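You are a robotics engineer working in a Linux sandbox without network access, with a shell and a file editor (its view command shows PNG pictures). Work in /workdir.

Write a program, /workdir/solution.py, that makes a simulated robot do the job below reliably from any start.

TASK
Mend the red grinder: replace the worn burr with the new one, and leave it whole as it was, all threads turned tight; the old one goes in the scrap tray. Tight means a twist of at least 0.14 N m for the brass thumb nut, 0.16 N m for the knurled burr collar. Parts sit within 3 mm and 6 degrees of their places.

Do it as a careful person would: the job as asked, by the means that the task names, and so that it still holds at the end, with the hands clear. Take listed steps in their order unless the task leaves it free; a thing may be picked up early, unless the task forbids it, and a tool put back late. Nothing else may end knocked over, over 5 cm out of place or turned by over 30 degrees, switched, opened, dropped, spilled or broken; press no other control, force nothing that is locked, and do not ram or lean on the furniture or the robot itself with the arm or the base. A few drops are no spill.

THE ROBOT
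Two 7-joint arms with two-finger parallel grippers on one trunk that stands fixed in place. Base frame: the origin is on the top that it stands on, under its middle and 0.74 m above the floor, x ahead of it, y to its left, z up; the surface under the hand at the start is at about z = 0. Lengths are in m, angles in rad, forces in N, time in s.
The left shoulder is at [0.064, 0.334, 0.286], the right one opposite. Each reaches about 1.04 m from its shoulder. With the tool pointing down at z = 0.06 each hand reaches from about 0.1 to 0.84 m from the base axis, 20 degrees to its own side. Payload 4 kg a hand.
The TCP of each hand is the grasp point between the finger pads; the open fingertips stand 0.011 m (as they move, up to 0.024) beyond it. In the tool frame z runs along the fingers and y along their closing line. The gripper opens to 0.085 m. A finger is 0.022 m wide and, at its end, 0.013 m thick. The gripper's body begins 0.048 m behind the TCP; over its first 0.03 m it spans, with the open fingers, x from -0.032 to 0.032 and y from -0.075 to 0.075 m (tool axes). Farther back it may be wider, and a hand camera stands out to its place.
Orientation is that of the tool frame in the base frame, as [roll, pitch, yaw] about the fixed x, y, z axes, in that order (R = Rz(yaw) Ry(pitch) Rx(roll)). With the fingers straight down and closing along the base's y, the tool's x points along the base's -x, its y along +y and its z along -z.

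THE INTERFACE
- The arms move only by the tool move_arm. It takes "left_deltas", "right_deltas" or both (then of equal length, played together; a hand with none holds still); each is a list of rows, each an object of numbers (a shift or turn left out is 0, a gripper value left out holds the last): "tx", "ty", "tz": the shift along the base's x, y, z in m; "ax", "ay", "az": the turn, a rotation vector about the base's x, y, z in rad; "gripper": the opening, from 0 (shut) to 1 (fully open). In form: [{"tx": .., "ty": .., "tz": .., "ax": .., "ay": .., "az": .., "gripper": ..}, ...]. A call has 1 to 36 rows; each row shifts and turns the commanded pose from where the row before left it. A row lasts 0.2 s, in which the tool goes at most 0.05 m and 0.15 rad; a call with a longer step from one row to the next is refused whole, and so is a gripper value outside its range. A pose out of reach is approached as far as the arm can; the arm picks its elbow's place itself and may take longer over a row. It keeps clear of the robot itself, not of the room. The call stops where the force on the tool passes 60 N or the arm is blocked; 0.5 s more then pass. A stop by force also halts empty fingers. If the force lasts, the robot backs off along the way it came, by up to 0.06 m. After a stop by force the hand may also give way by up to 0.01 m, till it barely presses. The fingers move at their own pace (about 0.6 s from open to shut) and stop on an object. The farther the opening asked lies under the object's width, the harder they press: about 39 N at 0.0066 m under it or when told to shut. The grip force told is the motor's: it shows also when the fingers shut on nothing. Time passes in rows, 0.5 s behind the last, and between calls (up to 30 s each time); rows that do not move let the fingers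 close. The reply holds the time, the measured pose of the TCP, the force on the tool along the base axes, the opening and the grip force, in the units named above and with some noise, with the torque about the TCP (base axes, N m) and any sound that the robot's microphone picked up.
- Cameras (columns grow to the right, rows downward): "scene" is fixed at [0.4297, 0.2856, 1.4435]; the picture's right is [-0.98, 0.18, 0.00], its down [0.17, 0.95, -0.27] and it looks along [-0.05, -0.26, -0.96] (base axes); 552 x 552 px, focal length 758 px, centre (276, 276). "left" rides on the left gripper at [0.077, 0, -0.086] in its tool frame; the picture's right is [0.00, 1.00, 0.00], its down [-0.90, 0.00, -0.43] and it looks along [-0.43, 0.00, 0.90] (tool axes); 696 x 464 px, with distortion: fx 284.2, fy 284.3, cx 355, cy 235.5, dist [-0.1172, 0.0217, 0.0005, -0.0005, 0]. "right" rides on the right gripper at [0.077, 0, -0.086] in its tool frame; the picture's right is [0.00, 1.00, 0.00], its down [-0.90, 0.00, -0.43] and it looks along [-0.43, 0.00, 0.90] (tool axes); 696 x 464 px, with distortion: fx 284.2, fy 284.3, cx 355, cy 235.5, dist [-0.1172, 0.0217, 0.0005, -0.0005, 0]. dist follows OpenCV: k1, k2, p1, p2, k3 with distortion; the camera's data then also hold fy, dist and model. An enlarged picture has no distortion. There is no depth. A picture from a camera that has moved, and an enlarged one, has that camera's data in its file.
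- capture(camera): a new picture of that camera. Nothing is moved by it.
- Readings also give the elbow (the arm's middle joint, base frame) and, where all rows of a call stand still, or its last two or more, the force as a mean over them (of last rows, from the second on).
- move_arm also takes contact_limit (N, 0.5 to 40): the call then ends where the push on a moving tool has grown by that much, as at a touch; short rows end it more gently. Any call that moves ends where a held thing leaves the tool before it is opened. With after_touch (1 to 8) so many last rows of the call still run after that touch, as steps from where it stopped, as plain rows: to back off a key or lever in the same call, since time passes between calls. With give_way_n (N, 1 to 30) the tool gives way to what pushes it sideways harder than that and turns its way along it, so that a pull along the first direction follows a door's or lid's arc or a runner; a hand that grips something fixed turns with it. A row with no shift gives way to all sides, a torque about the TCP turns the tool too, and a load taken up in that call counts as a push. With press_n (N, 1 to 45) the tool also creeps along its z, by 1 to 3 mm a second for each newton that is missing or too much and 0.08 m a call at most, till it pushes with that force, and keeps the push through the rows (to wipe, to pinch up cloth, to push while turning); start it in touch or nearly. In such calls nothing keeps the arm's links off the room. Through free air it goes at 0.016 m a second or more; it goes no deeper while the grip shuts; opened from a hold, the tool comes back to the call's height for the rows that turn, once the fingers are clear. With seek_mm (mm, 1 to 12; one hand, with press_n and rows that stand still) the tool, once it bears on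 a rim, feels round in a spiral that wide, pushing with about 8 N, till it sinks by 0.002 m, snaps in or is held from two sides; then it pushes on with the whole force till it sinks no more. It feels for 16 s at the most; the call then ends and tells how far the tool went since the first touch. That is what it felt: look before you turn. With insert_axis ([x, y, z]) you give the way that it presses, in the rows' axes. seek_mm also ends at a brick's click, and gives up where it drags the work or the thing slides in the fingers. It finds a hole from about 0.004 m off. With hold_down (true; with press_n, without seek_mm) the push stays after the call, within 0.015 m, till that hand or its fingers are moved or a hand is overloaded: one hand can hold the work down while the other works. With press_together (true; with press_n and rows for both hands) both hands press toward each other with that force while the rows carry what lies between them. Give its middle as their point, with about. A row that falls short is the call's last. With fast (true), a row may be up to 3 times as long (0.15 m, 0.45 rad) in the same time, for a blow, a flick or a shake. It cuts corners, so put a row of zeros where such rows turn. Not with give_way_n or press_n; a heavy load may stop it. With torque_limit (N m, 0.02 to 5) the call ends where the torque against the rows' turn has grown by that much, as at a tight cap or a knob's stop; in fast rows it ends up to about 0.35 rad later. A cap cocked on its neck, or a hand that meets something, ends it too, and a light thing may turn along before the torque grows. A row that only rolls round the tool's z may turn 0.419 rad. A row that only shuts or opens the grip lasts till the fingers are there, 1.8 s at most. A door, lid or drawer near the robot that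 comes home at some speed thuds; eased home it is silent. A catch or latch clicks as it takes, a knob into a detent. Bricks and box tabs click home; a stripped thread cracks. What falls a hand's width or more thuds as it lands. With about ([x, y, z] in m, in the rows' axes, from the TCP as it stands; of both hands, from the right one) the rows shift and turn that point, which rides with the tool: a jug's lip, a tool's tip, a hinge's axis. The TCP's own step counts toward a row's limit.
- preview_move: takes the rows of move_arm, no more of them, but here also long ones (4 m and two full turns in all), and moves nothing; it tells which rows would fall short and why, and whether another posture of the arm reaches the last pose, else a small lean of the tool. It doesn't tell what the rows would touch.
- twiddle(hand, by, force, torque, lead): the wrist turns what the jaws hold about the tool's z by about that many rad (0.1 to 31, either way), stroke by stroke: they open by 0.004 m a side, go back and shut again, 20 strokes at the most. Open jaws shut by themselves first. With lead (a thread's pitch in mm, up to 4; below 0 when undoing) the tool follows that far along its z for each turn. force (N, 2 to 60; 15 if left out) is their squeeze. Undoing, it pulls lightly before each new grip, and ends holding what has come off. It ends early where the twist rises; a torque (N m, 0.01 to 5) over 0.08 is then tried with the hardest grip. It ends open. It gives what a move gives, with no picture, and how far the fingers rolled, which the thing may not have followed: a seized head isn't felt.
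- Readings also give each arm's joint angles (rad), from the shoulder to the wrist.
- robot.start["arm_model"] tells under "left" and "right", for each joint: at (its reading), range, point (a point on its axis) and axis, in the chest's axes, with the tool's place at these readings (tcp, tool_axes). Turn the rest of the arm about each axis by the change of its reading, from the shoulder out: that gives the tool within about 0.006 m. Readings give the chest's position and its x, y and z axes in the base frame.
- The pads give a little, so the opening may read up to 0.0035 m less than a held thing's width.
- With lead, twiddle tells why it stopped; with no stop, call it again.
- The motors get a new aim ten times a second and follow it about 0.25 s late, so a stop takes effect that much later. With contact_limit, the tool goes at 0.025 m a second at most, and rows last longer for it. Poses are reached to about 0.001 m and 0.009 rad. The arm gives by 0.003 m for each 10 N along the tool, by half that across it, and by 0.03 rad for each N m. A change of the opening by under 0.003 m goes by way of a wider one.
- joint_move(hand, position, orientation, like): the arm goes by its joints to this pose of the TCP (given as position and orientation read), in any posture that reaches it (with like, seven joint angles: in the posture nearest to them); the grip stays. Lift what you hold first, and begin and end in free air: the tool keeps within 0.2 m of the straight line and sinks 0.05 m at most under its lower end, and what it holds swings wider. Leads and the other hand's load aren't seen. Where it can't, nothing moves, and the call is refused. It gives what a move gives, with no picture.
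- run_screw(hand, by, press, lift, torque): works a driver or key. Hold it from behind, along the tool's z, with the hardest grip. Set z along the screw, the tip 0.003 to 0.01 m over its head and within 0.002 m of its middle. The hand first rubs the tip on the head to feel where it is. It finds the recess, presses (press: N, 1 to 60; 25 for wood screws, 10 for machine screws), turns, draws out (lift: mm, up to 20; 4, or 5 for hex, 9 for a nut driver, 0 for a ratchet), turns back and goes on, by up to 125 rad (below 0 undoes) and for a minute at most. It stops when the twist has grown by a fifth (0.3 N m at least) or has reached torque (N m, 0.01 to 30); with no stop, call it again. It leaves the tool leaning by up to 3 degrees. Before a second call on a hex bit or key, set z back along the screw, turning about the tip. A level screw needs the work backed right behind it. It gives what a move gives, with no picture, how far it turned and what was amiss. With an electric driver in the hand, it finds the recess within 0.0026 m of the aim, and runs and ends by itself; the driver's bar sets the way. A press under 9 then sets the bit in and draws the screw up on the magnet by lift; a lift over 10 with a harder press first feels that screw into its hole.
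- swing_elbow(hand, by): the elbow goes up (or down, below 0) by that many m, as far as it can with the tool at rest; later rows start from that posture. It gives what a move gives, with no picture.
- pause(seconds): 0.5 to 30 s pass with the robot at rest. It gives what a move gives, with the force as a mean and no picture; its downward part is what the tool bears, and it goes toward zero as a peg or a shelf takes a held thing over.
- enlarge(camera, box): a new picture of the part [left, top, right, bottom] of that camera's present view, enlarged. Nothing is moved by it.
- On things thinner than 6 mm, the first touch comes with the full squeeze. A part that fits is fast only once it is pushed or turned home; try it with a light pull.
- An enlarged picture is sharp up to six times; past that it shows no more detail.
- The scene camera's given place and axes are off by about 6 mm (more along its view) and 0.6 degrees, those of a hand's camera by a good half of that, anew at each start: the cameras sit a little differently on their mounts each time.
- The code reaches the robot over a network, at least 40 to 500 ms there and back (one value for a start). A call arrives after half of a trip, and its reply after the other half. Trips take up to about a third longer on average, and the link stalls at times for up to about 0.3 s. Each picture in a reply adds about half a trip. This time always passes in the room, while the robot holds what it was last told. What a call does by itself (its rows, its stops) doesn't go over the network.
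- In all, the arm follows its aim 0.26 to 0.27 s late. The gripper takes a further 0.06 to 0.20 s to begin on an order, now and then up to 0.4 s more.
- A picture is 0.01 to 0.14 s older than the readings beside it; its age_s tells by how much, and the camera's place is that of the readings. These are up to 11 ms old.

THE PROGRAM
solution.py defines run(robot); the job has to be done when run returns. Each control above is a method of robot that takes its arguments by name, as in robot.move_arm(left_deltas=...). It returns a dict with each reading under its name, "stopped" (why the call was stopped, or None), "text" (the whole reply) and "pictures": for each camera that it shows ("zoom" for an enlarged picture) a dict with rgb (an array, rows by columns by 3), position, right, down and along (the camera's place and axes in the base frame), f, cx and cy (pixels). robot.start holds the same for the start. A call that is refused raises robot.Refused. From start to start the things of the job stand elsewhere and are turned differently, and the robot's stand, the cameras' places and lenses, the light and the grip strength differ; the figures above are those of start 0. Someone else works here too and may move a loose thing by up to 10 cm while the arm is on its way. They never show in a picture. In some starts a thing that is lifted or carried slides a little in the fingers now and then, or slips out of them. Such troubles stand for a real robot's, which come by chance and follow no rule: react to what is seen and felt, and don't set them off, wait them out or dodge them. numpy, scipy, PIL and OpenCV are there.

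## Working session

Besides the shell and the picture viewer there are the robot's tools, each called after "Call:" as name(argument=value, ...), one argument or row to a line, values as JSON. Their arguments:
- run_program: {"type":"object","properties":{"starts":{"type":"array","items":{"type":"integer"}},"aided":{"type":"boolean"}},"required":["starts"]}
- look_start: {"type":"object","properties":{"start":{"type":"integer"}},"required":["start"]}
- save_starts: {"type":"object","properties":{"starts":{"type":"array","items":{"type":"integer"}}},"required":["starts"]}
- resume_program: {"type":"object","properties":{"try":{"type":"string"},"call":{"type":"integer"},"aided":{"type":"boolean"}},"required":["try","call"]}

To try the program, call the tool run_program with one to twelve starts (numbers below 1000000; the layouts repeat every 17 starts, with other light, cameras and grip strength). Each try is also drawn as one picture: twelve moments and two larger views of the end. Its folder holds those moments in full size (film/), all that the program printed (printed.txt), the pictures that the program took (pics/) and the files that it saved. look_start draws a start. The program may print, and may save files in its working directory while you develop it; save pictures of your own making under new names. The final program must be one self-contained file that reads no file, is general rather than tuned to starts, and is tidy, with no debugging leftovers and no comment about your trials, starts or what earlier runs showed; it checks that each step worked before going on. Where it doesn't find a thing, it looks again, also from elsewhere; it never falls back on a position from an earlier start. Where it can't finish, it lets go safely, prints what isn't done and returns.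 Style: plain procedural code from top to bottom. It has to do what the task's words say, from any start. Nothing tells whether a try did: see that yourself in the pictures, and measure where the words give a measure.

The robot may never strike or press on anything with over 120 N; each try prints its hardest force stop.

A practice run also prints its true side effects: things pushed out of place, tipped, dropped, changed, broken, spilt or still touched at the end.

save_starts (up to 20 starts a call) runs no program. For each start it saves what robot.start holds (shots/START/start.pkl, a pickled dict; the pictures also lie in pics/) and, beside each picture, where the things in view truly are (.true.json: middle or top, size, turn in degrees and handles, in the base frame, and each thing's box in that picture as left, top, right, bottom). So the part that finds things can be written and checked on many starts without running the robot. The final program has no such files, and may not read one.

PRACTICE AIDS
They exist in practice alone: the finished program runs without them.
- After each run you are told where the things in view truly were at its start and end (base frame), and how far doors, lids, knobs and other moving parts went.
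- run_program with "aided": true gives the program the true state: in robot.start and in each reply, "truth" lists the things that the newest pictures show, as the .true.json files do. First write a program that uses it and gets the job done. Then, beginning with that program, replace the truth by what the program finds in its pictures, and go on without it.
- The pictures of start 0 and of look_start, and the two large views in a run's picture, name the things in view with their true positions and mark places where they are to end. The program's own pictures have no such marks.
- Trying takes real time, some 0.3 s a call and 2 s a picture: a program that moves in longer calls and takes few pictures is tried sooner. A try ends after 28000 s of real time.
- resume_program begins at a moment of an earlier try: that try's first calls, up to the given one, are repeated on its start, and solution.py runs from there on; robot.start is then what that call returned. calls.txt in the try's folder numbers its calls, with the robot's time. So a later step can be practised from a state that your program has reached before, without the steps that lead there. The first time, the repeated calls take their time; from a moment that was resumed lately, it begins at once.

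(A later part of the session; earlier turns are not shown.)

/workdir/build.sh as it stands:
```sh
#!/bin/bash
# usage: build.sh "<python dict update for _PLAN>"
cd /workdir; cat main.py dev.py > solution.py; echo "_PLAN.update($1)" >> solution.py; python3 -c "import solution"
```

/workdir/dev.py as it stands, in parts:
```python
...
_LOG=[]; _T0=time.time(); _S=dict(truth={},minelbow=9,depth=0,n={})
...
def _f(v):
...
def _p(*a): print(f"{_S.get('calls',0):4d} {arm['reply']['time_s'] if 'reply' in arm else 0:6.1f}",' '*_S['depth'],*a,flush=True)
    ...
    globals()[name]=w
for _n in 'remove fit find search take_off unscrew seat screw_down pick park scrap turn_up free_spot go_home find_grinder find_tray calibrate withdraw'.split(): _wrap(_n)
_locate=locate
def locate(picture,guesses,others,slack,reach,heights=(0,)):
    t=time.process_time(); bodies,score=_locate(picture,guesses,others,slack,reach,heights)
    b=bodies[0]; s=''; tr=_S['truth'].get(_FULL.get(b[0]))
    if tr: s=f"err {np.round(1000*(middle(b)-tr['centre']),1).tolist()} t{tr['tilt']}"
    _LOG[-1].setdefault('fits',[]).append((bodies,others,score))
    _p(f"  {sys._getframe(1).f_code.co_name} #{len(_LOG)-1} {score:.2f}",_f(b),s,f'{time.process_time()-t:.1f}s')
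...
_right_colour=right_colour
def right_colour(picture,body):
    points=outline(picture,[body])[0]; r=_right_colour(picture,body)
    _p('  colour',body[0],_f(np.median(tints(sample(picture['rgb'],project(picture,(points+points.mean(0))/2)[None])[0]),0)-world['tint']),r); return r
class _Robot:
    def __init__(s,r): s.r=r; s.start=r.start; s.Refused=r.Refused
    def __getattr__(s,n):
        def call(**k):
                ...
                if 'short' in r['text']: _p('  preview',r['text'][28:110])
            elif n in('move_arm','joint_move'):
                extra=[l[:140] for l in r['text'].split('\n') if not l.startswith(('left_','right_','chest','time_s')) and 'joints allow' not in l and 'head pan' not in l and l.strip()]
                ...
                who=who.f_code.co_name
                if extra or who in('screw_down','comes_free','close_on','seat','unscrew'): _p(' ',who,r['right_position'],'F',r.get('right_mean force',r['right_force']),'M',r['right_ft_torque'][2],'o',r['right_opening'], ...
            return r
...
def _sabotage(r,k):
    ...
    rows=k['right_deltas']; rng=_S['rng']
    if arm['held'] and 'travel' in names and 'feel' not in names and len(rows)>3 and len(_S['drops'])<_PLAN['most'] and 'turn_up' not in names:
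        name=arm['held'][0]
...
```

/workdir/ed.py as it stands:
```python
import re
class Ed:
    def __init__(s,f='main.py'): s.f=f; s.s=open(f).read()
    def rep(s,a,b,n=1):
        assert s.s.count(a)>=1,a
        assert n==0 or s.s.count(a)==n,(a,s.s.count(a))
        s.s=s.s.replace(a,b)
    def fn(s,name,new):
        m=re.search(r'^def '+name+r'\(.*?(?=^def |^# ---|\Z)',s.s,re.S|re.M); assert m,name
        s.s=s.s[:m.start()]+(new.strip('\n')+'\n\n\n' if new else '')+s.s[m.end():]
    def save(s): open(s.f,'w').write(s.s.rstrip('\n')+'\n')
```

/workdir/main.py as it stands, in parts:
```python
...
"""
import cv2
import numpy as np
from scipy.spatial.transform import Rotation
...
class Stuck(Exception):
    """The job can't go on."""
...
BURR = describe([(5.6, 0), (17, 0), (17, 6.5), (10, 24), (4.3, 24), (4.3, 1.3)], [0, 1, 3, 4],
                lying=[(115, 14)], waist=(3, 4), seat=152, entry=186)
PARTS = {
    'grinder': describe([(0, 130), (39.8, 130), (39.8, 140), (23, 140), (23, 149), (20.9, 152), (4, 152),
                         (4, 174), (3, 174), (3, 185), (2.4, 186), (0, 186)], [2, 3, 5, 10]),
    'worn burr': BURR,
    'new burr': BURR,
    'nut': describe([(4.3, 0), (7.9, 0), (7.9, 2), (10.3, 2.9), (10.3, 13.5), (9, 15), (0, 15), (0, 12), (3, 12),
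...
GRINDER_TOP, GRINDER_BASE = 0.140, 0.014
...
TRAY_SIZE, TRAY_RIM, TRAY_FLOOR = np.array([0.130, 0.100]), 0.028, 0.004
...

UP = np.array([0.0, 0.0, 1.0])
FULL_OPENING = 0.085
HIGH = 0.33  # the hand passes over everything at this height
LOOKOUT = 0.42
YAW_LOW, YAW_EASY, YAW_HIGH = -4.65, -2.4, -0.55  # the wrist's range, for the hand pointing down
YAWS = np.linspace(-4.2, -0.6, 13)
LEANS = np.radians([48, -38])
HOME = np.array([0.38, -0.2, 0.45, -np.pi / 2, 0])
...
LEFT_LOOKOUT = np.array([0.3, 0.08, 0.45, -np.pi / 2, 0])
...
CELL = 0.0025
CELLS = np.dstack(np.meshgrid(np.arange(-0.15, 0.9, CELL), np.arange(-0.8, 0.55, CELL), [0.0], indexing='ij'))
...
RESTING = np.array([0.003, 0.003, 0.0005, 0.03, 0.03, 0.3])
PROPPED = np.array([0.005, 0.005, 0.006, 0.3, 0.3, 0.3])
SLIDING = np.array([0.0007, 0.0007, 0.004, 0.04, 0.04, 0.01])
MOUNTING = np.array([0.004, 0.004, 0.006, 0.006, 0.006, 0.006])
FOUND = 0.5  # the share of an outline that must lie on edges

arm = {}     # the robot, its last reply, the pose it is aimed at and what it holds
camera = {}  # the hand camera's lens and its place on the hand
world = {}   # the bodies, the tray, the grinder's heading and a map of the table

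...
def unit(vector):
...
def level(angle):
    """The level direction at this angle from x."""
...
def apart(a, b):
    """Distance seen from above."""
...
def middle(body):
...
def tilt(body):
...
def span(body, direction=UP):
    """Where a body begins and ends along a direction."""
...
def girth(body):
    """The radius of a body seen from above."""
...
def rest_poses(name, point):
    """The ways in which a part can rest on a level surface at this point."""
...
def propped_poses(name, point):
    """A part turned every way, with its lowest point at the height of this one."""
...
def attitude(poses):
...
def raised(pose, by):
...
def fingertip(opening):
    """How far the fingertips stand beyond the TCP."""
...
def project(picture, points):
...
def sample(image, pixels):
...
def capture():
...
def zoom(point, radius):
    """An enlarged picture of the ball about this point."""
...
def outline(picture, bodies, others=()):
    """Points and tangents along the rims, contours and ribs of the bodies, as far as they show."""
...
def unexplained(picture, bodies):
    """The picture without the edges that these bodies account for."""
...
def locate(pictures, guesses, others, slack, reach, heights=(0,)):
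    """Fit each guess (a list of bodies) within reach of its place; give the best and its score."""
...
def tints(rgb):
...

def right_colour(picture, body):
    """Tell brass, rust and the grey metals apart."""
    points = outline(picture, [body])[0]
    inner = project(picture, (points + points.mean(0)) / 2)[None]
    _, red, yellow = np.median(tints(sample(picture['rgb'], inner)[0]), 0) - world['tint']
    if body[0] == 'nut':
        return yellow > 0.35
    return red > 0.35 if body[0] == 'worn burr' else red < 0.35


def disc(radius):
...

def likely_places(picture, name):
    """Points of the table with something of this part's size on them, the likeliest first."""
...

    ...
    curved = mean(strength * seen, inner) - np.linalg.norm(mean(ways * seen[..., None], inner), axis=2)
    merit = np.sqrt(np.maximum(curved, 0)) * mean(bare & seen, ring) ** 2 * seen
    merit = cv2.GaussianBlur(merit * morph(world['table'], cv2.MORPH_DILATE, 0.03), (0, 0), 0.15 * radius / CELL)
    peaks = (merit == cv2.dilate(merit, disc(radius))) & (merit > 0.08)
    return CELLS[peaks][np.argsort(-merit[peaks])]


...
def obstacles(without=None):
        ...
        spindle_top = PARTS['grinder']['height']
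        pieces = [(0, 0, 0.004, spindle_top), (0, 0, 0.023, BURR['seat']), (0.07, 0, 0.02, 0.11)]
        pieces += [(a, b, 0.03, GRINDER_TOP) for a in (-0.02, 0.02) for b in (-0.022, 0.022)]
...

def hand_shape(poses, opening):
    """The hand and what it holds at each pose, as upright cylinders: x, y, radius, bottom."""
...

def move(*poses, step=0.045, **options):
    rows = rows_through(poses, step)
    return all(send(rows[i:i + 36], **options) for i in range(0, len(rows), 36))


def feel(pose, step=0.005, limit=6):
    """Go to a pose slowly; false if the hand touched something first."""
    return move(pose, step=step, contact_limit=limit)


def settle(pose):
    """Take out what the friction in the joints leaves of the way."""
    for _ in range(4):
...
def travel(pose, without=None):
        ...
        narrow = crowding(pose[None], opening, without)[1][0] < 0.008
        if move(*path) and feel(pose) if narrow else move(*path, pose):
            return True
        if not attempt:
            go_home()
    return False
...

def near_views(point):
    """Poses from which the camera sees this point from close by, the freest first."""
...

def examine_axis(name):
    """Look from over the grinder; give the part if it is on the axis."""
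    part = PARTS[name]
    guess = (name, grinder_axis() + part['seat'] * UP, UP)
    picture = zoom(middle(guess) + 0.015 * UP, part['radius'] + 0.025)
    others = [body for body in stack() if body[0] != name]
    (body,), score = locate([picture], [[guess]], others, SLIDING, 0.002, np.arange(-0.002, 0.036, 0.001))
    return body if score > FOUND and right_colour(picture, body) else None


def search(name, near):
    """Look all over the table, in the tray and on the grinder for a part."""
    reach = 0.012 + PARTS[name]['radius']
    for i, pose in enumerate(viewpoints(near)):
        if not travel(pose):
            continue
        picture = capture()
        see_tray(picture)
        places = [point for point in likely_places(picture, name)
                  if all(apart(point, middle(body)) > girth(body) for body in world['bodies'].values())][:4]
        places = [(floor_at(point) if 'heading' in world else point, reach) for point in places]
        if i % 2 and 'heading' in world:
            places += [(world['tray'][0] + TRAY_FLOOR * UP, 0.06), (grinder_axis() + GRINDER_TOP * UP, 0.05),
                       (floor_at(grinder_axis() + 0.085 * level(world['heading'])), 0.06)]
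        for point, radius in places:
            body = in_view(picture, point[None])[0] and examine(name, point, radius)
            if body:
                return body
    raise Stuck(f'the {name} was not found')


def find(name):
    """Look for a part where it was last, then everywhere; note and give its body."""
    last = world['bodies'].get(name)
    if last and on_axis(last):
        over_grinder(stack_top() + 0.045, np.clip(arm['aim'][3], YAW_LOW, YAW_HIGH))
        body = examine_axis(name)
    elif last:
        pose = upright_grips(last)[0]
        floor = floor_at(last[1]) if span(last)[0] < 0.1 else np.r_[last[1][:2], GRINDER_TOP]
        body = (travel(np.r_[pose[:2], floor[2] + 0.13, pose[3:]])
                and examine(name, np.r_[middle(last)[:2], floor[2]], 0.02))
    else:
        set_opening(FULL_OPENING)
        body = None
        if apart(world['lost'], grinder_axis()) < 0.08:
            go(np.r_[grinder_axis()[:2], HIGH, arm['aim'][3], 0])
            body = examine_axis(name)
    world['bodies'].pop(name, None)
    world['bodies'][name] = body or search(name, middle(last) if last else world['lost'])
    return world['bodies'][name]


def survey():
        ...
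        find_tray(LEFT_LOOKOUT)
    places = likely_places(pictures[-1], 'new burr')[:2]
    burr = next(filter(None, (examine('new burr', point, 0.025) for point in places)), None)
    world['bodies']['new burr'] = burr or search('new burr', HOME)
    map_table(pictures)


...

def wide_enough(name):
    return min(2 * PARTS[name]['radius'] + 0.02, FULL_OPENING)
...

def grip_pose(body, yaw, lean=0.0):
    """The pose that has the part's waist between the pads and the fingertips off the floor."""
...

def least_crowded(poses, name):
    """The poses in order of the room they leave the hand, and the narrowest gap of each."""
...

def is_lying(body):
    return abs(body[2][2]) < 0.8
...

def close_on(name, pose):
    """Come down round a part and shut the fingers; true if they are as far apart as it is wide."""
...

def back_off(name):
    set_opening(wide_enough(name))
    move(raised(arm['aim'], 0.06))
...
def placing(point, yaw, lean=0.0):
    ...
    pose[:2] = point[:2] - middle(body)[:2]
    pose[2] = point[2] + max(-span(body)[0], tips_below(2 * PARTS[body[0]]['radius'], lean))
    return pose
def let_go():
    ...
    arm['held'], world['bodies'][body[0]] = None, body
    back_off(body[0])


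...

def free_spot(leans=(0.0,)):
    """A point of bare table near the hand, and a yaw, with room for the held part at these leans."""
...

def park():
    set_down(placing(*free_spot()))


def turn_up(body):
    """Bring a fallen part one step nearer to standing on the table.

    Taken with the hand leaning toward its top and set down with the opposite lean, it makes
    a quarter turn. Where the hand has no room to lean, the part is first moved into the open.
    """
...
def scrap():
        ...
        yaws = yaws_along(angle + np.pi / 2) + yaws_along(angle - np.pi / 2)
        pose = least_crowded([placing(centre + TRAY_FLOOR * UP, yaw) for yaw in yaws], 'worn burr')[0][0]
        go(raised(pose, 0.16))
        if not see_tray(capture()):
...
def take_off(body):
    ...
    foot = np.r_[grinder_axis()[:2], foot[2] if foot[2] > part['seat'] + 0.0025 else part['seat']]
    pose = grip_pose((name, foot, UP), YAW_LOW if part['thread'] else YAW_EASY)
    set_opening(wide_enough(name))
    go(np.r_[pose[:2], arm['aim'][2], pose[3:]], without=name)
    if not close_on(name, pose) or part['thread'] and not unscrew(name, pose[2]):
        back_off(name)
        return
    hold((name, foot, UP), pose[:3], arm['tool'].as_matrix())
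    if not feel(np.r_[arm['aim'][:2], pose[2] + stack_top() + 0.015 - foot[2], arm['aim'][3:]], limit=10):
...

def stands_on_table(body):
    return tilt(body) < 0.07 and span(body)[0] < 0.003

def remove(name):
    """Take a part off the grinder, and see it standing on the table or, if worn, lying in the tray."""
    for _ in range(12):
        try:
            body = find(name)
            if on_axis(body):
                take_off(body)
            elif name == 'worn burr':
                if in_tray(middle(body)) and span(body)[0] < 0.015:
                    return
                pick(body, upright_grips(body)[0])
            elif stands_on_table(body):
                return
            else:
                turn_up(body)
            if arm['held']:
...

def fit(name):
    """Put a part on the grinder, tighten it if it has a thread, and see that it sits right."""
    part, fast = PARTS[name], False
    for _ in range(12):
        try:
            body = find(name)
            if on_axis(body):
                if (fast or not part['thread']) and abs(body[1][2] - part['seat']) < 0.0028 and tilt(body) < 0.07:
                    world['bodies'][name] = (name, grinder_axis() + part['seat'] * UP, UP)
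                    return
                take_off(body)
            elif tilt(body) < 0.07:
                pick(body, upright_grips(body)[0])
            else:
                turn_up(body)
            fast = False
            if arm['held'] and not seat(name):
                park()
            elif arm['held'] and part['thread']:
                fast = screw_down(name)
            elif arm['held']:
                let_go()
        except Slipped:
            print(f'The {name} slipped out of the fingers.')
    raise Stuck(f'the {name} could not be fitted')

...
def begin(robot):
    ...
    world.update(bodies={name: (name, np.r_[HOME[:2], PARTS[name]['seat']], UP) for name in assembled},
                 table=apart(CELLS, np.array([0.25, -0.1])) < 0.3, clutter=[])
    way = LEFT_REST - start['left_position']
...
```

```bash
cd /workdir && python3 - <<'E'
from ed import Ed
e=Ed()
e.rep("LEANS = np.radians([48, -38])","LEANS = np.radians([-38, -20, 0, 24, 48])")
e.rep("LOOKOUT = 0.42\n","LOOKOUT = 0.42\nELBOW_LOW = 0.45\n")
e.rep("FOUND = 0.5  # the share of an outline that must lie on edges","# The share of an outline that lies on edges: if there may be something, if it is found, if it is plain.\nFAINT, FOUND, PLAIN = 0.25, 0.5, 0.62")
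e.rep("world = {}   # the bodies, the tray, the grinder's heading and a map of the table","world = {}   # the bodies, the tray, the grinder's heading, the table's map and the grips that failed")
e.fn('right_colour','''
def right_colour(picture, body):
    """Tell brass, rust and the grey metals apart, allowing for glints and reflections."""
    points = outline(picture, [body])[0]
    if not len(points):
        return False
    inner = project(picture, (points + points.mean(0)) / 2)[None]
    _, red, yellow = np.percentile(tints(sample(picture['rgb'], inner)[0]) - world['tint'], (25, 75), axis=0).T
    return yellow[1] > 0.5 if body[0] == 'nut' else red[1] > 0.4 if body[0] == 'worn burr' else red[0] < 0.35
''')
e.rep("def likely_places(picture, name):",'''def peaks(merit, blur, spacing, least):
    """The points of the table where a map of merit peaks, the highest first."""
    merit = merit * morph(world['table'], cv2.MORPH_DILATE, 0.03)
    merit = cv2.GaussianBlur(merit.astype(np.float32), (0, 0), blur / CELL)
    tops = (merit == cv2.dilate(merit, disc(spacing))) & (merit > least)
    return CELLS[tops][np.argsort(-merit[tops])]


def likely_places(picture, name):''')
e.rep("""    merit = np.sqrt(np.maximum(curved, 0)) * mean(bare & seen, ring) ** 2 * seen
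    merit = cv2.GaussianBlur(merit * morph(world['table'], cv2.MORPH_DILATE, 0.03), (0, 0), 0.15 * radius / CELL)
    peaks = (merit == cv2.dilate(merit, disc(radius))) & (merit > 0.08)
    return CELLS[peaks][np.argsort(-merit[peaks])]
""",'''    return peaks(np.sqrt(np.maximum(curved, 0)) * mean(bare & seen, ring) ** 2 * seen, 0.15 * radius, radius, 0.08)


def new_edges(before, now, height):
    """For each cell, the edge that is new since an earlier picture, and whether both show it freely."""
    covered = np.zeros(now['rgb'].shape[:2], np.uint8)
    for body in world['bodies'].values():
        pixels = project(now, outline(now, [body])[0]).astype(np.int32)
        if len(pixels):
            cv2.fillConvexPoly(covered, cv2.convexHull(pixels), 1)
    (old, seen_before), (new, seen_now) = overhead(before, height), overhead(now, height)
    free = morph(seen_before & seen_now & (sample(covered, project(now, CELLS + height * UP)) == 0),
                 cv2.MORPH_ERODE, 0.01)
    return free * np.maximum(texture(new)[0] - cv2.dilate(texture(old)[0], disc(0.005)), 0), free
''')
e.rep("(0.07, 0, 0.02, 0.11)]","(0.07, 0, 0.015, 0.11)]")
e.fn('hand_shape','''
def hand_shape(poses, openings):
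    """The hand and what it holds at each pose, as upright cylinders: x, y, radius, bottom."""
    rigid = [(0, 0, -0.09, 0.045), (0.083, 0, -0.098, 0.022), (0.05, 0, -0.1, 0.02), (-0.04, 0, -0.105, 0.025)]
    rigid += [(0, 0, z, 0.05) for z in (-0.16, -0.22, -0.28, -0.33)]
    shapes = []
    for pose, tool, opening in zip(poses, attitude(poses).as_matrix(), np.broadcast_to(openings, len(poses))):
        pad, tip = opening / 2, fingertip(opening)
        half = [(0.005, pad + 0.006, tip - 0.007, 0.007), (-0.005, pad + 0.006, tip - 0.007, 0.007),
                (0, pad + 0.009, tip - 0.026, 0.011), (0, pad + 0.016, -0.025, 0.02), (0, 0.052, -0.06, 0.025),
                (0.06, 0.03, -0.145, 0.028)]
        balls = np.vstack([rigid, half, np.multiply(half, [1, -1, 1, 1])])
        centres = pose[:3] + balls[:, :3] @ tool.T
        shapes.append(np.column_stack([centres[:, :2], balls[:, 3], centres[:, 2] - balls[:, 3]]))
        if arm['held']:
            body = held_body(pose[:3], tool)
            shapes[-1] = np.vstack([shapes[-1], (*middle(body)[:2], girth(body), span(body)[0])])
    return np.array(shapes)
''')
e.fn('move','''
def move(*poses, step=0.045, **options):
    """Go through the poses. A leaning hand draws the elbow down, so it goes in short stages."""
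    rows = rows_through(poses, step)
    stage = 5 if not options and any(abs(pose[4]) > 0.1 for pose in (arm['aim'], *poses)) else 36
    for i in range(0, len(rows), stage):
        if arm['reply']['right_elbow'][2] < ELBOW_LOW:
            note(arm['robot'].swing_elbow(hand='right', by=0.2))
        if not send(rows[i:i + stage], **options):
            return False
    return True
''')
e.fn('settle','''
def settle(pose, tolerance=0.0006):
    """Take out what the give in the joints leaves of the way."""
    for _ in range(4):
        error = pose[:3] - arm['at']
        if np.linalg.norm(error * [1, 1, 0.6]) < tolerance or np.linalg.norm(error) > 0.015:
            return
        send([row(0.7 * error), {}])
        arm['aim'][:3] -= 0.7 * error
''')
e.rep("""        if move(*path) and feel(pose) if narrow else move(*path, pose):
            return True
""","""        if move(*path) and feel(pose) if narrow else move(*path, pose):
            settle(pose, 0.002)
            return True
""")
e.fn('near_views','''
def near_views(point, radius):
    """Two poses within reach from which the camera sees a ball from close by and from different sides."""
    poses = np.array([np.r_[(point + aside * level(yaw))[:2], point[2] + 0.12, yaw, 0]
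                      for aside in (0, 0.08) for yaw in YAWS])
    poses[:, 2] += rise_needed(poses, FULL_OPENING)
    eyes, things = poses[:, :3] + attitude(poses).apply(camera['offset']), obstacles()
    rays = np.linspace(point, eyes, 12)[2:, :, None]
    blocked = (apart(rays, things) < things[:, 2] + radius / 2) & (rays[..., 2] < things[:, 3])
    cost = poses[:, 2] + apart(poses, point) + 0.03 * blocked.any(2).sum(0) + 0.002 * np.abs(poses[:, 3] - YAW_EASY)
    yaws = []
    for pose in poses[np.argsort(cost)]:
        if len(yaws) < 2 and all(abs(pose[3] - yaw) > 1.4 for yaw in yaws) and reachable(pose):
            yaws.append(pose[3])
            yield pose
''')
e.fn('examine','''
def neighbours(point):
    return [body for body in world['bodies'].values() if apart(body[1], point) < 0.15]


def close_up(name, point, reach):
    """An enlarged picture of a part that may rest near this point, without the edges of known parts."""
    part = PARTS[name]
    picture = zoom(point + part['height'] / 2 * UP, reach + np.hypot(part['radius'], part['height'] / 2))
    return unexplained(picture, neighbours(point))


def examine(name, point, reach):
    """Go and look for a part near a point of the table; from two sides unless it plainly stands there."""
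    pictures, body, score = [], None, 0
    for pose in near_views(point + PARTS[name]['radius'] * UP, PARTS[name]['radius']):
        if travel(pose):
            pictures.append(close_up(name, point, reach))
            (body,), score = locate(pictures, rest_poses(name, point), neighbours(point), RESTING, reach)
            if score < FAINT or score > PLAIN and tilt(body) < 0.07:
                break
    if len(pictures) > 1 and score < PLAIN:
        (propped,), better = locate(pictures, propped_poses(name, point), neighbours(point), PROPPED, reach,
                                    (0, 0.006, 0.012))
        if better > max(score + 0.1, FOUND + 0.05):
            body, score = propped, better
    return body if score > FOUND and any(right_colour(picture, body) for picture in pictures) else None
''')
e.fn('examine_axis','''
def examine_axis(name):
    """Look from over the grinder; give the part if it is on the axis."""
    part = PARTS[name]
    guess = (name, grinder_axis() + part['seat'] * UP, UP)
    picture = zoom(middle(guess) + 0.015 * UP, part['radius'] + 0.025)
    (body,), score = locate([picture], [[guess]], stack(), SLIDING, 0.002, np.arange(-0.002, 0.036, 0.001))
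    return body if score > FOUND and right_colour(picture, body) else None


def examine_top(name):
    """Look from two sides for a part that lies anyhow on top of the grinder."""
    point, pictures = grinder_axis() + max(GRINDER_TOP - 0.003, stack_top() - 0.05) * UP, []
    for yaw in sorted((-3.4, -1.4), key=lambda yaw: abs(yaw - arm['aim'][3])):
        go(np.r_[point[:2], stack_top() + PARTS[name]['height'] + 0.06, yaw, 0])
        pictures.append(close_up(name, point + 0.02 * UP, 0.045))
    (body,), score = locate(pictures, propped_poses(name, point), stack(), PROPPED, 0.042, np.arange(0, 0.052, 0.006))
    return body if score > FOUND + 0.05 and any(right_colour(picture, body) for picture in pictures) else None


def changed_places(name):
    """Go back to the lookouts; give the points of the table where something new has appeared."""
    radius, edges, views = PARTS[name]['radius'], np.zeros(CELLS.shape[:2]), np.zeros(CELLS.shape[:2])
    set_opening(FULL_OPENING)
    for pose, before in world['lookouts']:
        if travel(pose):
            now = capture()
            see_tray(now)
            new, free = new_edges(before, now, 0.6 * radius)
            edges, views = edges + new, views + free
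    return peaks(edges / np.maximum(views, 1), 0.7 * radius, 2 * radius, 0.1)


def glimpses(name, poses):
    """The bodies that look like this part from each of these high poses."""
    reach = 0.012 + PARTS[name]['radius']
    for pose in poses:
        for point in likely_places(capture(), name)[:4] if travel(pose) else ():
            picture = close_up(name, point, reach)
            (body,), score = locate([picture], rest_poses(name, point), neighbours(point), RESTING, reach)
            if score > FOUND and right_colour(picture, body):
                yield body
''')
e.fn('search','''
def search(name):
    """Look for a lost part: on the grinder, where the table has changed, and then all over."""
    body = apart(world['lost'], grinder_axis()) < 0.12 and examine_top(name)
    if body:
        return body
    reach = 0.015 + PARTS[name]['radius']
    places = [(point, reach) for point in changed_places(name)[:7]]
    places += [(world['tray'][0], 0.055), (grinder_axis() + 0.085 * level(world['heading']), 0.05)]
    glimpsed = ((middle(body), 0.02) for body in glimpses(name, viewpoints(world['lost'])))
    for point, reach in chain(places, glimpsed):
        body = examine(name, floor_at(point), reach)
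        if body:
            return body
    raise Stuck(f'the {name} was not found')
''')
e.rep("import cv2\n","from itertools import chain\n\nimport cv2\n")
e.fn('find','''
def find(name):
    """Look for a part where it was last, then everywhere; note and give its body."""
    last = world['bodies'].get(name)
    if last and on_axis(last):
        over_grinder(stack_top() + 0.045, np.clip(arm['aim'][3], YAW_LOW, YAW_HIGH))
    if last:
        world['lost'] = middle(world['bodies'].pop(name))
    else:
        set_opening(FULL_OPENING)
    if last and span(last)[0] < 0.1:
        body = examine(name, floor_at(world['lost']), 0.02)
    elif apart(world['lost'], grinder_axis()) < 0.12:
        if not (last and on_axis(last)):
            go(np.r_[grinder_axis()[:2], stack_top() + PARTS[name]['height'] + 0.06, arm['aim'][3], 0])
        body = examine_axis(name)
    else:
        body = None
    world['bodies'][name] = body or search(name)
    return world['bodies'][name]
''')
e.rep("""    places = likely_places(pictures[-1], 'new burr')[:2]
    burr = next(filter(None, (examine('new burr', point, 0.025) for point in places)), None)
    world['bodies']['new burr'] = burr or search('new burr', HOME)
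    map_table(pictures)
""","""    for burr in glimpses('new burr', [LEFT_LOOKOUT, *viewpoints(HOME)]):
        world['bodies']['new burr'] = burr
        return map_table(pictures)
    raise Stuck('the new burr was not found')
""")
e.fn('wide_enough','''
def wide_enough(width):
    return np.minimum(width + 0.016, FULL_OPENING)


def breadth(body, yaw):
    """How wide a body is between fingers at this yaw."""
    return np.ptp(span(body, level(yaw + np.pi / 2)))
''')
e.fn('grip_pose','''
def grip_pose(body, yaw, lean=0.0, aside=0.0):
    """The pose that has a part's waist, or else its two ends, between the pads, with the tips off the floor."""
    name, foot, axis = body
    part, pose = PARTS[name], np.array([0, 0, 0, yaw, lean])
    closing, fingers = attitude(pose).apply([[0, 1, 0], [0, 0, 1]])
    point = foot + part['waist'][int(axis @ fingers < 0)] * axis
    if abs(axis @ closing) > 0.7:
        point = middle(body) - part['radius'] / 6 * fingers
    pose[:3] = point + (np.mean(span(body, closing)) - point @ closing) * closing - 0.01 * fingers + aside * level(yaw)
    spare = 0.002 if lean or name == 'nut' or tilt(body) > 0.07 else 0.0004
    lowest = span(body)[0] + spare + tips_below(breadth(body, yaw), lean)
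    pose[:3] -= np.clip((lowest - pose[2]) / np.cos(lean), 0, fingertip(breadth(body, yaw)) - 0.015) * fingers
    pose[2] = max(pose[2], lowest)
    return pose
''')
e.fn('least_crowded','')
e.fn('is_lying','''
def righting_lean(axis, lean):
    """For a part with this axis in the tool's frame: a lean that stands it up or lays it down, or None."""
    leans = np.r_[lean, np.linspace(LEANS[0], LEANS[-1], 44)]
    tilts = np.arccos(np.clip(attitude(np.outer(leans, [0, 0, 0, 0, 1])).apply(axis)[:, 2], -1, 1))
    return leans[tilts.argmin()] if tilts.min() < 0.55 or tilts[0] - tilts.min() > 1.4 else None
''')
e.fn('upright_grips','''
def choose_grip(body):
    """The yaw, lean and offset at which to take a loose part.

    A standing part is best taken from straight above. A fallen one is best taken with the hand
    leaning toward its top: set down with the opposite lean, it makes a quarter turn. Where the
    hand has no room for that, any other grip will do to move the part into the open.
    """
    name, _, axis = body
    heading = np.arctan2(axis[1], axis[0])
    quarters = np.arange(0, 4, 1 if abs(axis[2]) < 0.7 else 2) * np.pi / 2
    yaws = YAWS if abs(axis[2]) > 0.98 else [yaw for turn in quarters for yaw in yaws_along(heading + turn)]
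    grips = np.array([(yaw, lean, aside) for yaw in yaws for lean in LEANS for aside in (0, -0.005, 0.005)])
    poses = np.array([grip_pose(body, *grip) for grip in grips])
    widths = np.array([breadth(body, yaw) for yaw in grips[:, 0]])
    if name == 'worn burr' or tilt(body) < 0.07:
        direct = grips[:, 1] == 0
    else:
        direct = [righting_lean(attitude(pose).inv().apply(axis), pose[4]) is not None for pose in poses]
    cost, gap = crowding(poses, wide_enough(widths), without=name)
    cost += 20 * np.maximum(0.003 - np.minimum(gap, crowding(poses, widths, without=name)[1]), 0)
    cost += 0.06 * ~(direct & (grips[:, 2] == 0)) + np.abs(grips - [YAW_EASY, 0, 0]) @ [0.002, 0.004, 2]
    for failed in world['failed']:
        cost += 0.2 * np.exp(-(((poses - failed) / [0.03, 0.03, 0.03, 0.5, 0.3]) ** 2).sum(1))
    for i in np.argsort(cost)[:90]:
        if reachable(poses[i]):
            return grips[i]
    raise Stuck(f'the {name} is out of reach')
''')
e.fn('close_on','''
def close_on(body, pose):
    """Come down round a part and shut the fingers; true if they are as far apart as it is wide."""
    if feel(pose):
        settle(pose)
    elif arm['at'][2] > pose[2] + 0.004:
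        return False
    set_opening(0)
    width = breadth(body, pose[3])
    return 0.7 * width - 0.002 < arm['reply']['right_opening'] < width + 0.004
''')
e.fn('back_off','''
def back_off():
    set_opening(wide_enough(arm['reply']['right_opening']))
    move(raised(arm['aim'], 0.06))
''')
e.fn('pick','''
def pick(body):
    """Take a loose part, after a last look from close by. A grip that fails is noted."""
    grip = choose_grip(body)
    pose = grip_pose(body, *grip)
    set_opening(wide_enough(breadth(body, pose[3])))
    if travel(raised(pose, np.ptp(span(body)) + 0.02), without=body[0]):
        (body,), score = locate([zoom(middle(body), girth(body) + 0.02)], [[body]], [], RESTING, 0.008)
        pose = grip_pose(body, *grip)
        if score > FAINT + 0.05 and feel(np.r_[pose[:2], arm['aim'][2], pose[3:]]) and close_on(body, pose):
            hold(body, arm['at'], arm['tool'].as_matrix())
            if feel(raised(arm['aim'], 0.02), limit=10):
                return
            let_go()
        else:
            back_off()
    world['failed'].append(pose)
''')
e.rep("""    pose[2] = point[2] + max(-span(body)[0], tips_below(2 * PARTS[body[0]]['radius'], lean))""",
"""    pose[2] = point[2] + max(-span(body)[0], tips_below(arm['reply']['right_opening'], lean))""")
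e.rep("    back_off(body[0])\n","    back_off()\n")
e.rep("        back_off(name)\n","        back_off()\n")
e.rep("    back_off(name)\n","    back_off()\n")
e.fn('free_spot','''
def free_spot(leans):
    """A point of bare table off the ways to the other things, and a yaw, with room at these leans."""
    name = arm['held'][0]
    inland = cv2.distanceTransform(world['table'].astype(np.uint8), cv2.DIST_L2, 3)[::8, ::8] * CELL
    spots, inland = CELLS[::8, ::8][inland > 0.05], inland[inland > 0.05]
    things = obstacles()
    room = np.minimum((apart(spots[:, None], things) - things[:, 2]).min(1), inland - 0.02) - PARTS[name]['radius']
    strain = np.maximum(np.abs(apart(spots, arm['shoulder']) - 0.42) - 0.18, 0)
    strain += np.maximum(0.2 - np.linalg.norm(spots, axis=1), 0)
    ends = [world['tray'][0]] + [body[1] for body in world['bodies'].values() if span(body)[0] < 0.1 and body[0] != 'grinder']
    ways = unit((np.array(ends) - grinder_axis())[:, :2])
    in_the_way = np.maximum(unit((spots - grinder_axis())[:, :2]) @ ways.T - 0.8, 0).max(1)
    merit = np.minimum(room, 0.07) - strain - 0.1 * apart(spots, grinder_axis()) - 0.1 * in_the_way
    best = np.argsort(-merit)[:60]
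    choices = [(spots[i], yaw) for i in best for yaw in YAWS]
    cost = 0.002 * np.abs(np.tile(YAWS, len(best)) - YAW_EASY) - np.repeat(merit[best], len(YAWS))
    for lean in leans:
        poses = np.array([placing(spot, yaw, lean) for spot, yaw in choices])
        cost += crowding(poses, wide_enough(arm['reply']['right_opening']))[0]
    refused = []
    for i in np.argsort(cost):
        spot, yaw = choices[i]
        if all(apart(spot, other) > 0.05 or abs(yaw - turn) > 0.5 for other, turn in refused):
            if all(reachable(placing(spot, yaw, lean)) for lean in leans):
                return spot, yaw
            refused.append((spot, yaw))
    raise Stuck(f'there is no room to set the {name} down')
''')
e.fn('park','''
def park():
    """Set the held part down in the open, as near to standing as the wrist can bring it."""
    axis, lean = arm['held'][2], arm['aim'][4]
    righting = righting_lean(axis, lean)
    lean = lean if righting is None else righting
    stands = attitude(np.r_[0, 0, 0, 0, lean]).apply(axis)[2] > 0.85
    set_down(placing(*free_spot([lean] if stands else LEANS[[0, -1]]), lean))
''')
e.fn('turn_up','')
e.rep("""        pose = least_crowded([placing(centre + TRAY_FLOOR * UP, yaw) for yaw in yaws], 'worn burr')[0][0]
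""","""        poses = np.array([placing(centre + TRAY_FLOOR * UP, yaw) for yaw in yaws])
        pose = poses[np.argmin(crowding(poses, wide_enough(2 * BURR['radius']))[0] + 0.002 * abs(poses[:, 3] - YAW_EASY))]
""")
e.rep("""    pose = grip_pose((name, foot, UP), YAW_LOW if part['thread'] else YAW_EASY)
    set_opening(wide_enough(name))
""","""    body = (name, foot, UP)
    pose = grip_pose(body, YAW_LOW if part['thread'] else YAW_EASY)
    set_opening(wide_enough(2 * part['radius']))
""")
e.rep("    if not close_on(name, pose) or","    if not close_on(body, pose) or")
e.rep("    hold((name, foot, UP), pose[:3],","    hold(body, pose[:3],")
e.fn('stands_on_table','''
def put_away(body):
    if body[0] == 'worn burr':
        return in_tray(middle(body)) and span(body)[0] < 0.015
    return tilt(body) < 0.07 and span(body)[0] < 0.003


def held_straight():
    """Whether the held part is upright and in the middle of the fingers."""
    _, foot, axis = arm['held']
    return axis[2] < -0.997 and abs(foot[0]) < 0.003
''')
e.fn('remove','''
def remove(name):
    """Take a part off the grinder, and see it standing on the table or, if worn, lying in the tray."""
    for _ in range(TRIES):
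        try:
            body = find(name)
            if put_away(body):
                return
            take_off(body) if on_axis(body) else pick(body)
            if arm['held']:
                scrap() if name == 'worn burr' else park()
        except Slipped:
            print(f'The {name} slipped out of the fingers.')
    raise Stuck(f'the {name} could not be taken off and put away')
''')
e.fn('fit','''
def fit(name):
    """Put a part on the grinder, tighten it if it has a thread, and see that it sits right."""
    part, fast = PARTS[name], False
    for _ in range(TRIES):
        try:
            body = find(name)
            seated = on_axis(body) and abs(body[1][2] - part['seat']) < 0.0028 and tilt(body) < 0.07
            if seated and (fast or not part['thread']):
                world['bodies'][name] = (name, grinder_axis() + part['seat'] * UP, UP)
                return
            fast = False
            take_off(body) if on_axis(body) else pick(body)
            if not arm['held']:
                continue
            if not (held_straight() and seat(name)):
                park()
            elif part['thread']:
                fast = screw_down(name)
            else:
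                let_go()
        except Slipped:
            print(f'The {name} slipped out of the fingers.')
    raise Stuck(f'the {name} could not be fitted')
''')
e.rep("\nUP = np.array","\nTRIES = 16\nUP = np.array")
e.rep("< 0.3, clutter=[])","< 0.3, clutter=[], failed=[])")
e.save()
E
python3 -c "import main"; awk 'length>120{print FILENAME": "FNR}' main.py; grep -n "wide_enough\|back_off" main.py
```

```text
main.py: 1144
main.py: 1179
1008:def wide_enough(width):
1069:    cost, gap = crowding(poses, wide_enough(widths), without=name)
1091:def back_off():
1092:    set_opening(wide_enough(arm['reply']['right_opening']))
1100:    set_opening(wide_enough(breadth(body, pose[3])))
1110:            back_off()
1126:    back_off()
1153:        cost += crowding(poses, wide_enough(arm['reply']['right_opening']))[0]
1179:        pose = poses[np.argmin(crowding(poses, wide_enough(2 * BURR['radius']))[0] + 0.002 * abs(poses[:, 3] - YAW_EASY))]
1238:    set_opening(wide_enough(2 * part['radius']))
1241:        back_off()
1298:    back_off()
```

```bash
cd /workdir && python3 - <<'E'
from ed import Ed
e=Ed()
e.fn('back_off','''
def back_off():
    """Loosen the grip and rise."""
    if arm['reply']['right_grasp_force'] > 5:
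        set_opening(wide_enough(arm['reply']['right_opening']))
    move(raised(arm['aim'], 0.06))
''')
e.rep("""    ends = [world['tray'][0]] + [body[1] for body in world['bodies'].values() if span(body)[0] < 0.1 and body[0] != 'grinder']
""","""    ends = [world['tray'][0]] + [body[1] for body in world['bodies'].values() if span(body)[0] < 0.1]
""")
e.rep("""        pose = poses[np.argmin(crowding(poses, wide_enough(2 * BURR['radius']))[0] + 0.002 * abs(poses[:, 3] - YAW_EASY))]
""","""        cost = crowding(poses, wide_enough(2 * BURR['radius']))[0] + 0.002 * np.abs(poses[:, 3] - YAW_EASY)
        pose = poses[cost.argmin()]
""")
e.rep("        if arm['reply']['right_elbow'][2] < ELBOW_LOW:","        if not options and arm['reply']['right_elbow'][2] < ELBOW_LOW:")
e.save()
e=Ed('dev.py')
e.rep("'remove fit find search take_off unscrew seat screw_down pick park scrap turn_up free_spot go_home","'remove fit find search examine examine_top changed_places choose_grip take_off unscrew seat screw_down pick park scrap free_spot go_home")
e.rep("""def locate(picture,guesses,others,slack,reach,heights=(0,)):
    t=time.process_time(); bodies,score=_locate(picture,guesses,others,slack,reach,heights)""","""def locate(pictures,guesses,others,slack,reach,heights=(0,)):
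    t=time.process_time(); bodies,score=_locate(pictures,guesses,others,slack,reach,heights)""")
e.rep("    _LOG[-1].setdefault('fits',[]).append((bodies,others,score))","    for p in pictures: _LOG[p['idx']].setdefault('fits',[]).append((bodies,others,score))")
e.rep("""    points=outline(picture,[body])[0]; r=_right_colour(picture,body)
    _p('  colour',body[0],_f(np.median(tints(sample(picture['rgb'],project(picture,(points+points.mean(0))/2)[None])[0]),0)-world['tint']),r); return r""",
"""    r=_right_colour(picture,body)
    if not r: _p('  colour wrong',body[0])
    return r""")
e.rep("""            elif n in('move_arm','joint_move'):""","""            elif n=='swing_elbow': _p('  swing e',r['right_elbow'],r['right_position'],r['stopped'])
            elif n in('move_arm','joint_move'):""")
e.rep(" and 'turn_up' not in names:"," and (abs(arm['aim'][4])<0.1):")
e.rep("if extra or who in('screw_down',","if extra or r['right_elbow'][2]<0.45 or who in('screw_down',")
e.save()
E
./build.sh "p=0.45,most=4,each=1" && echo ok
```

```text
ok
```

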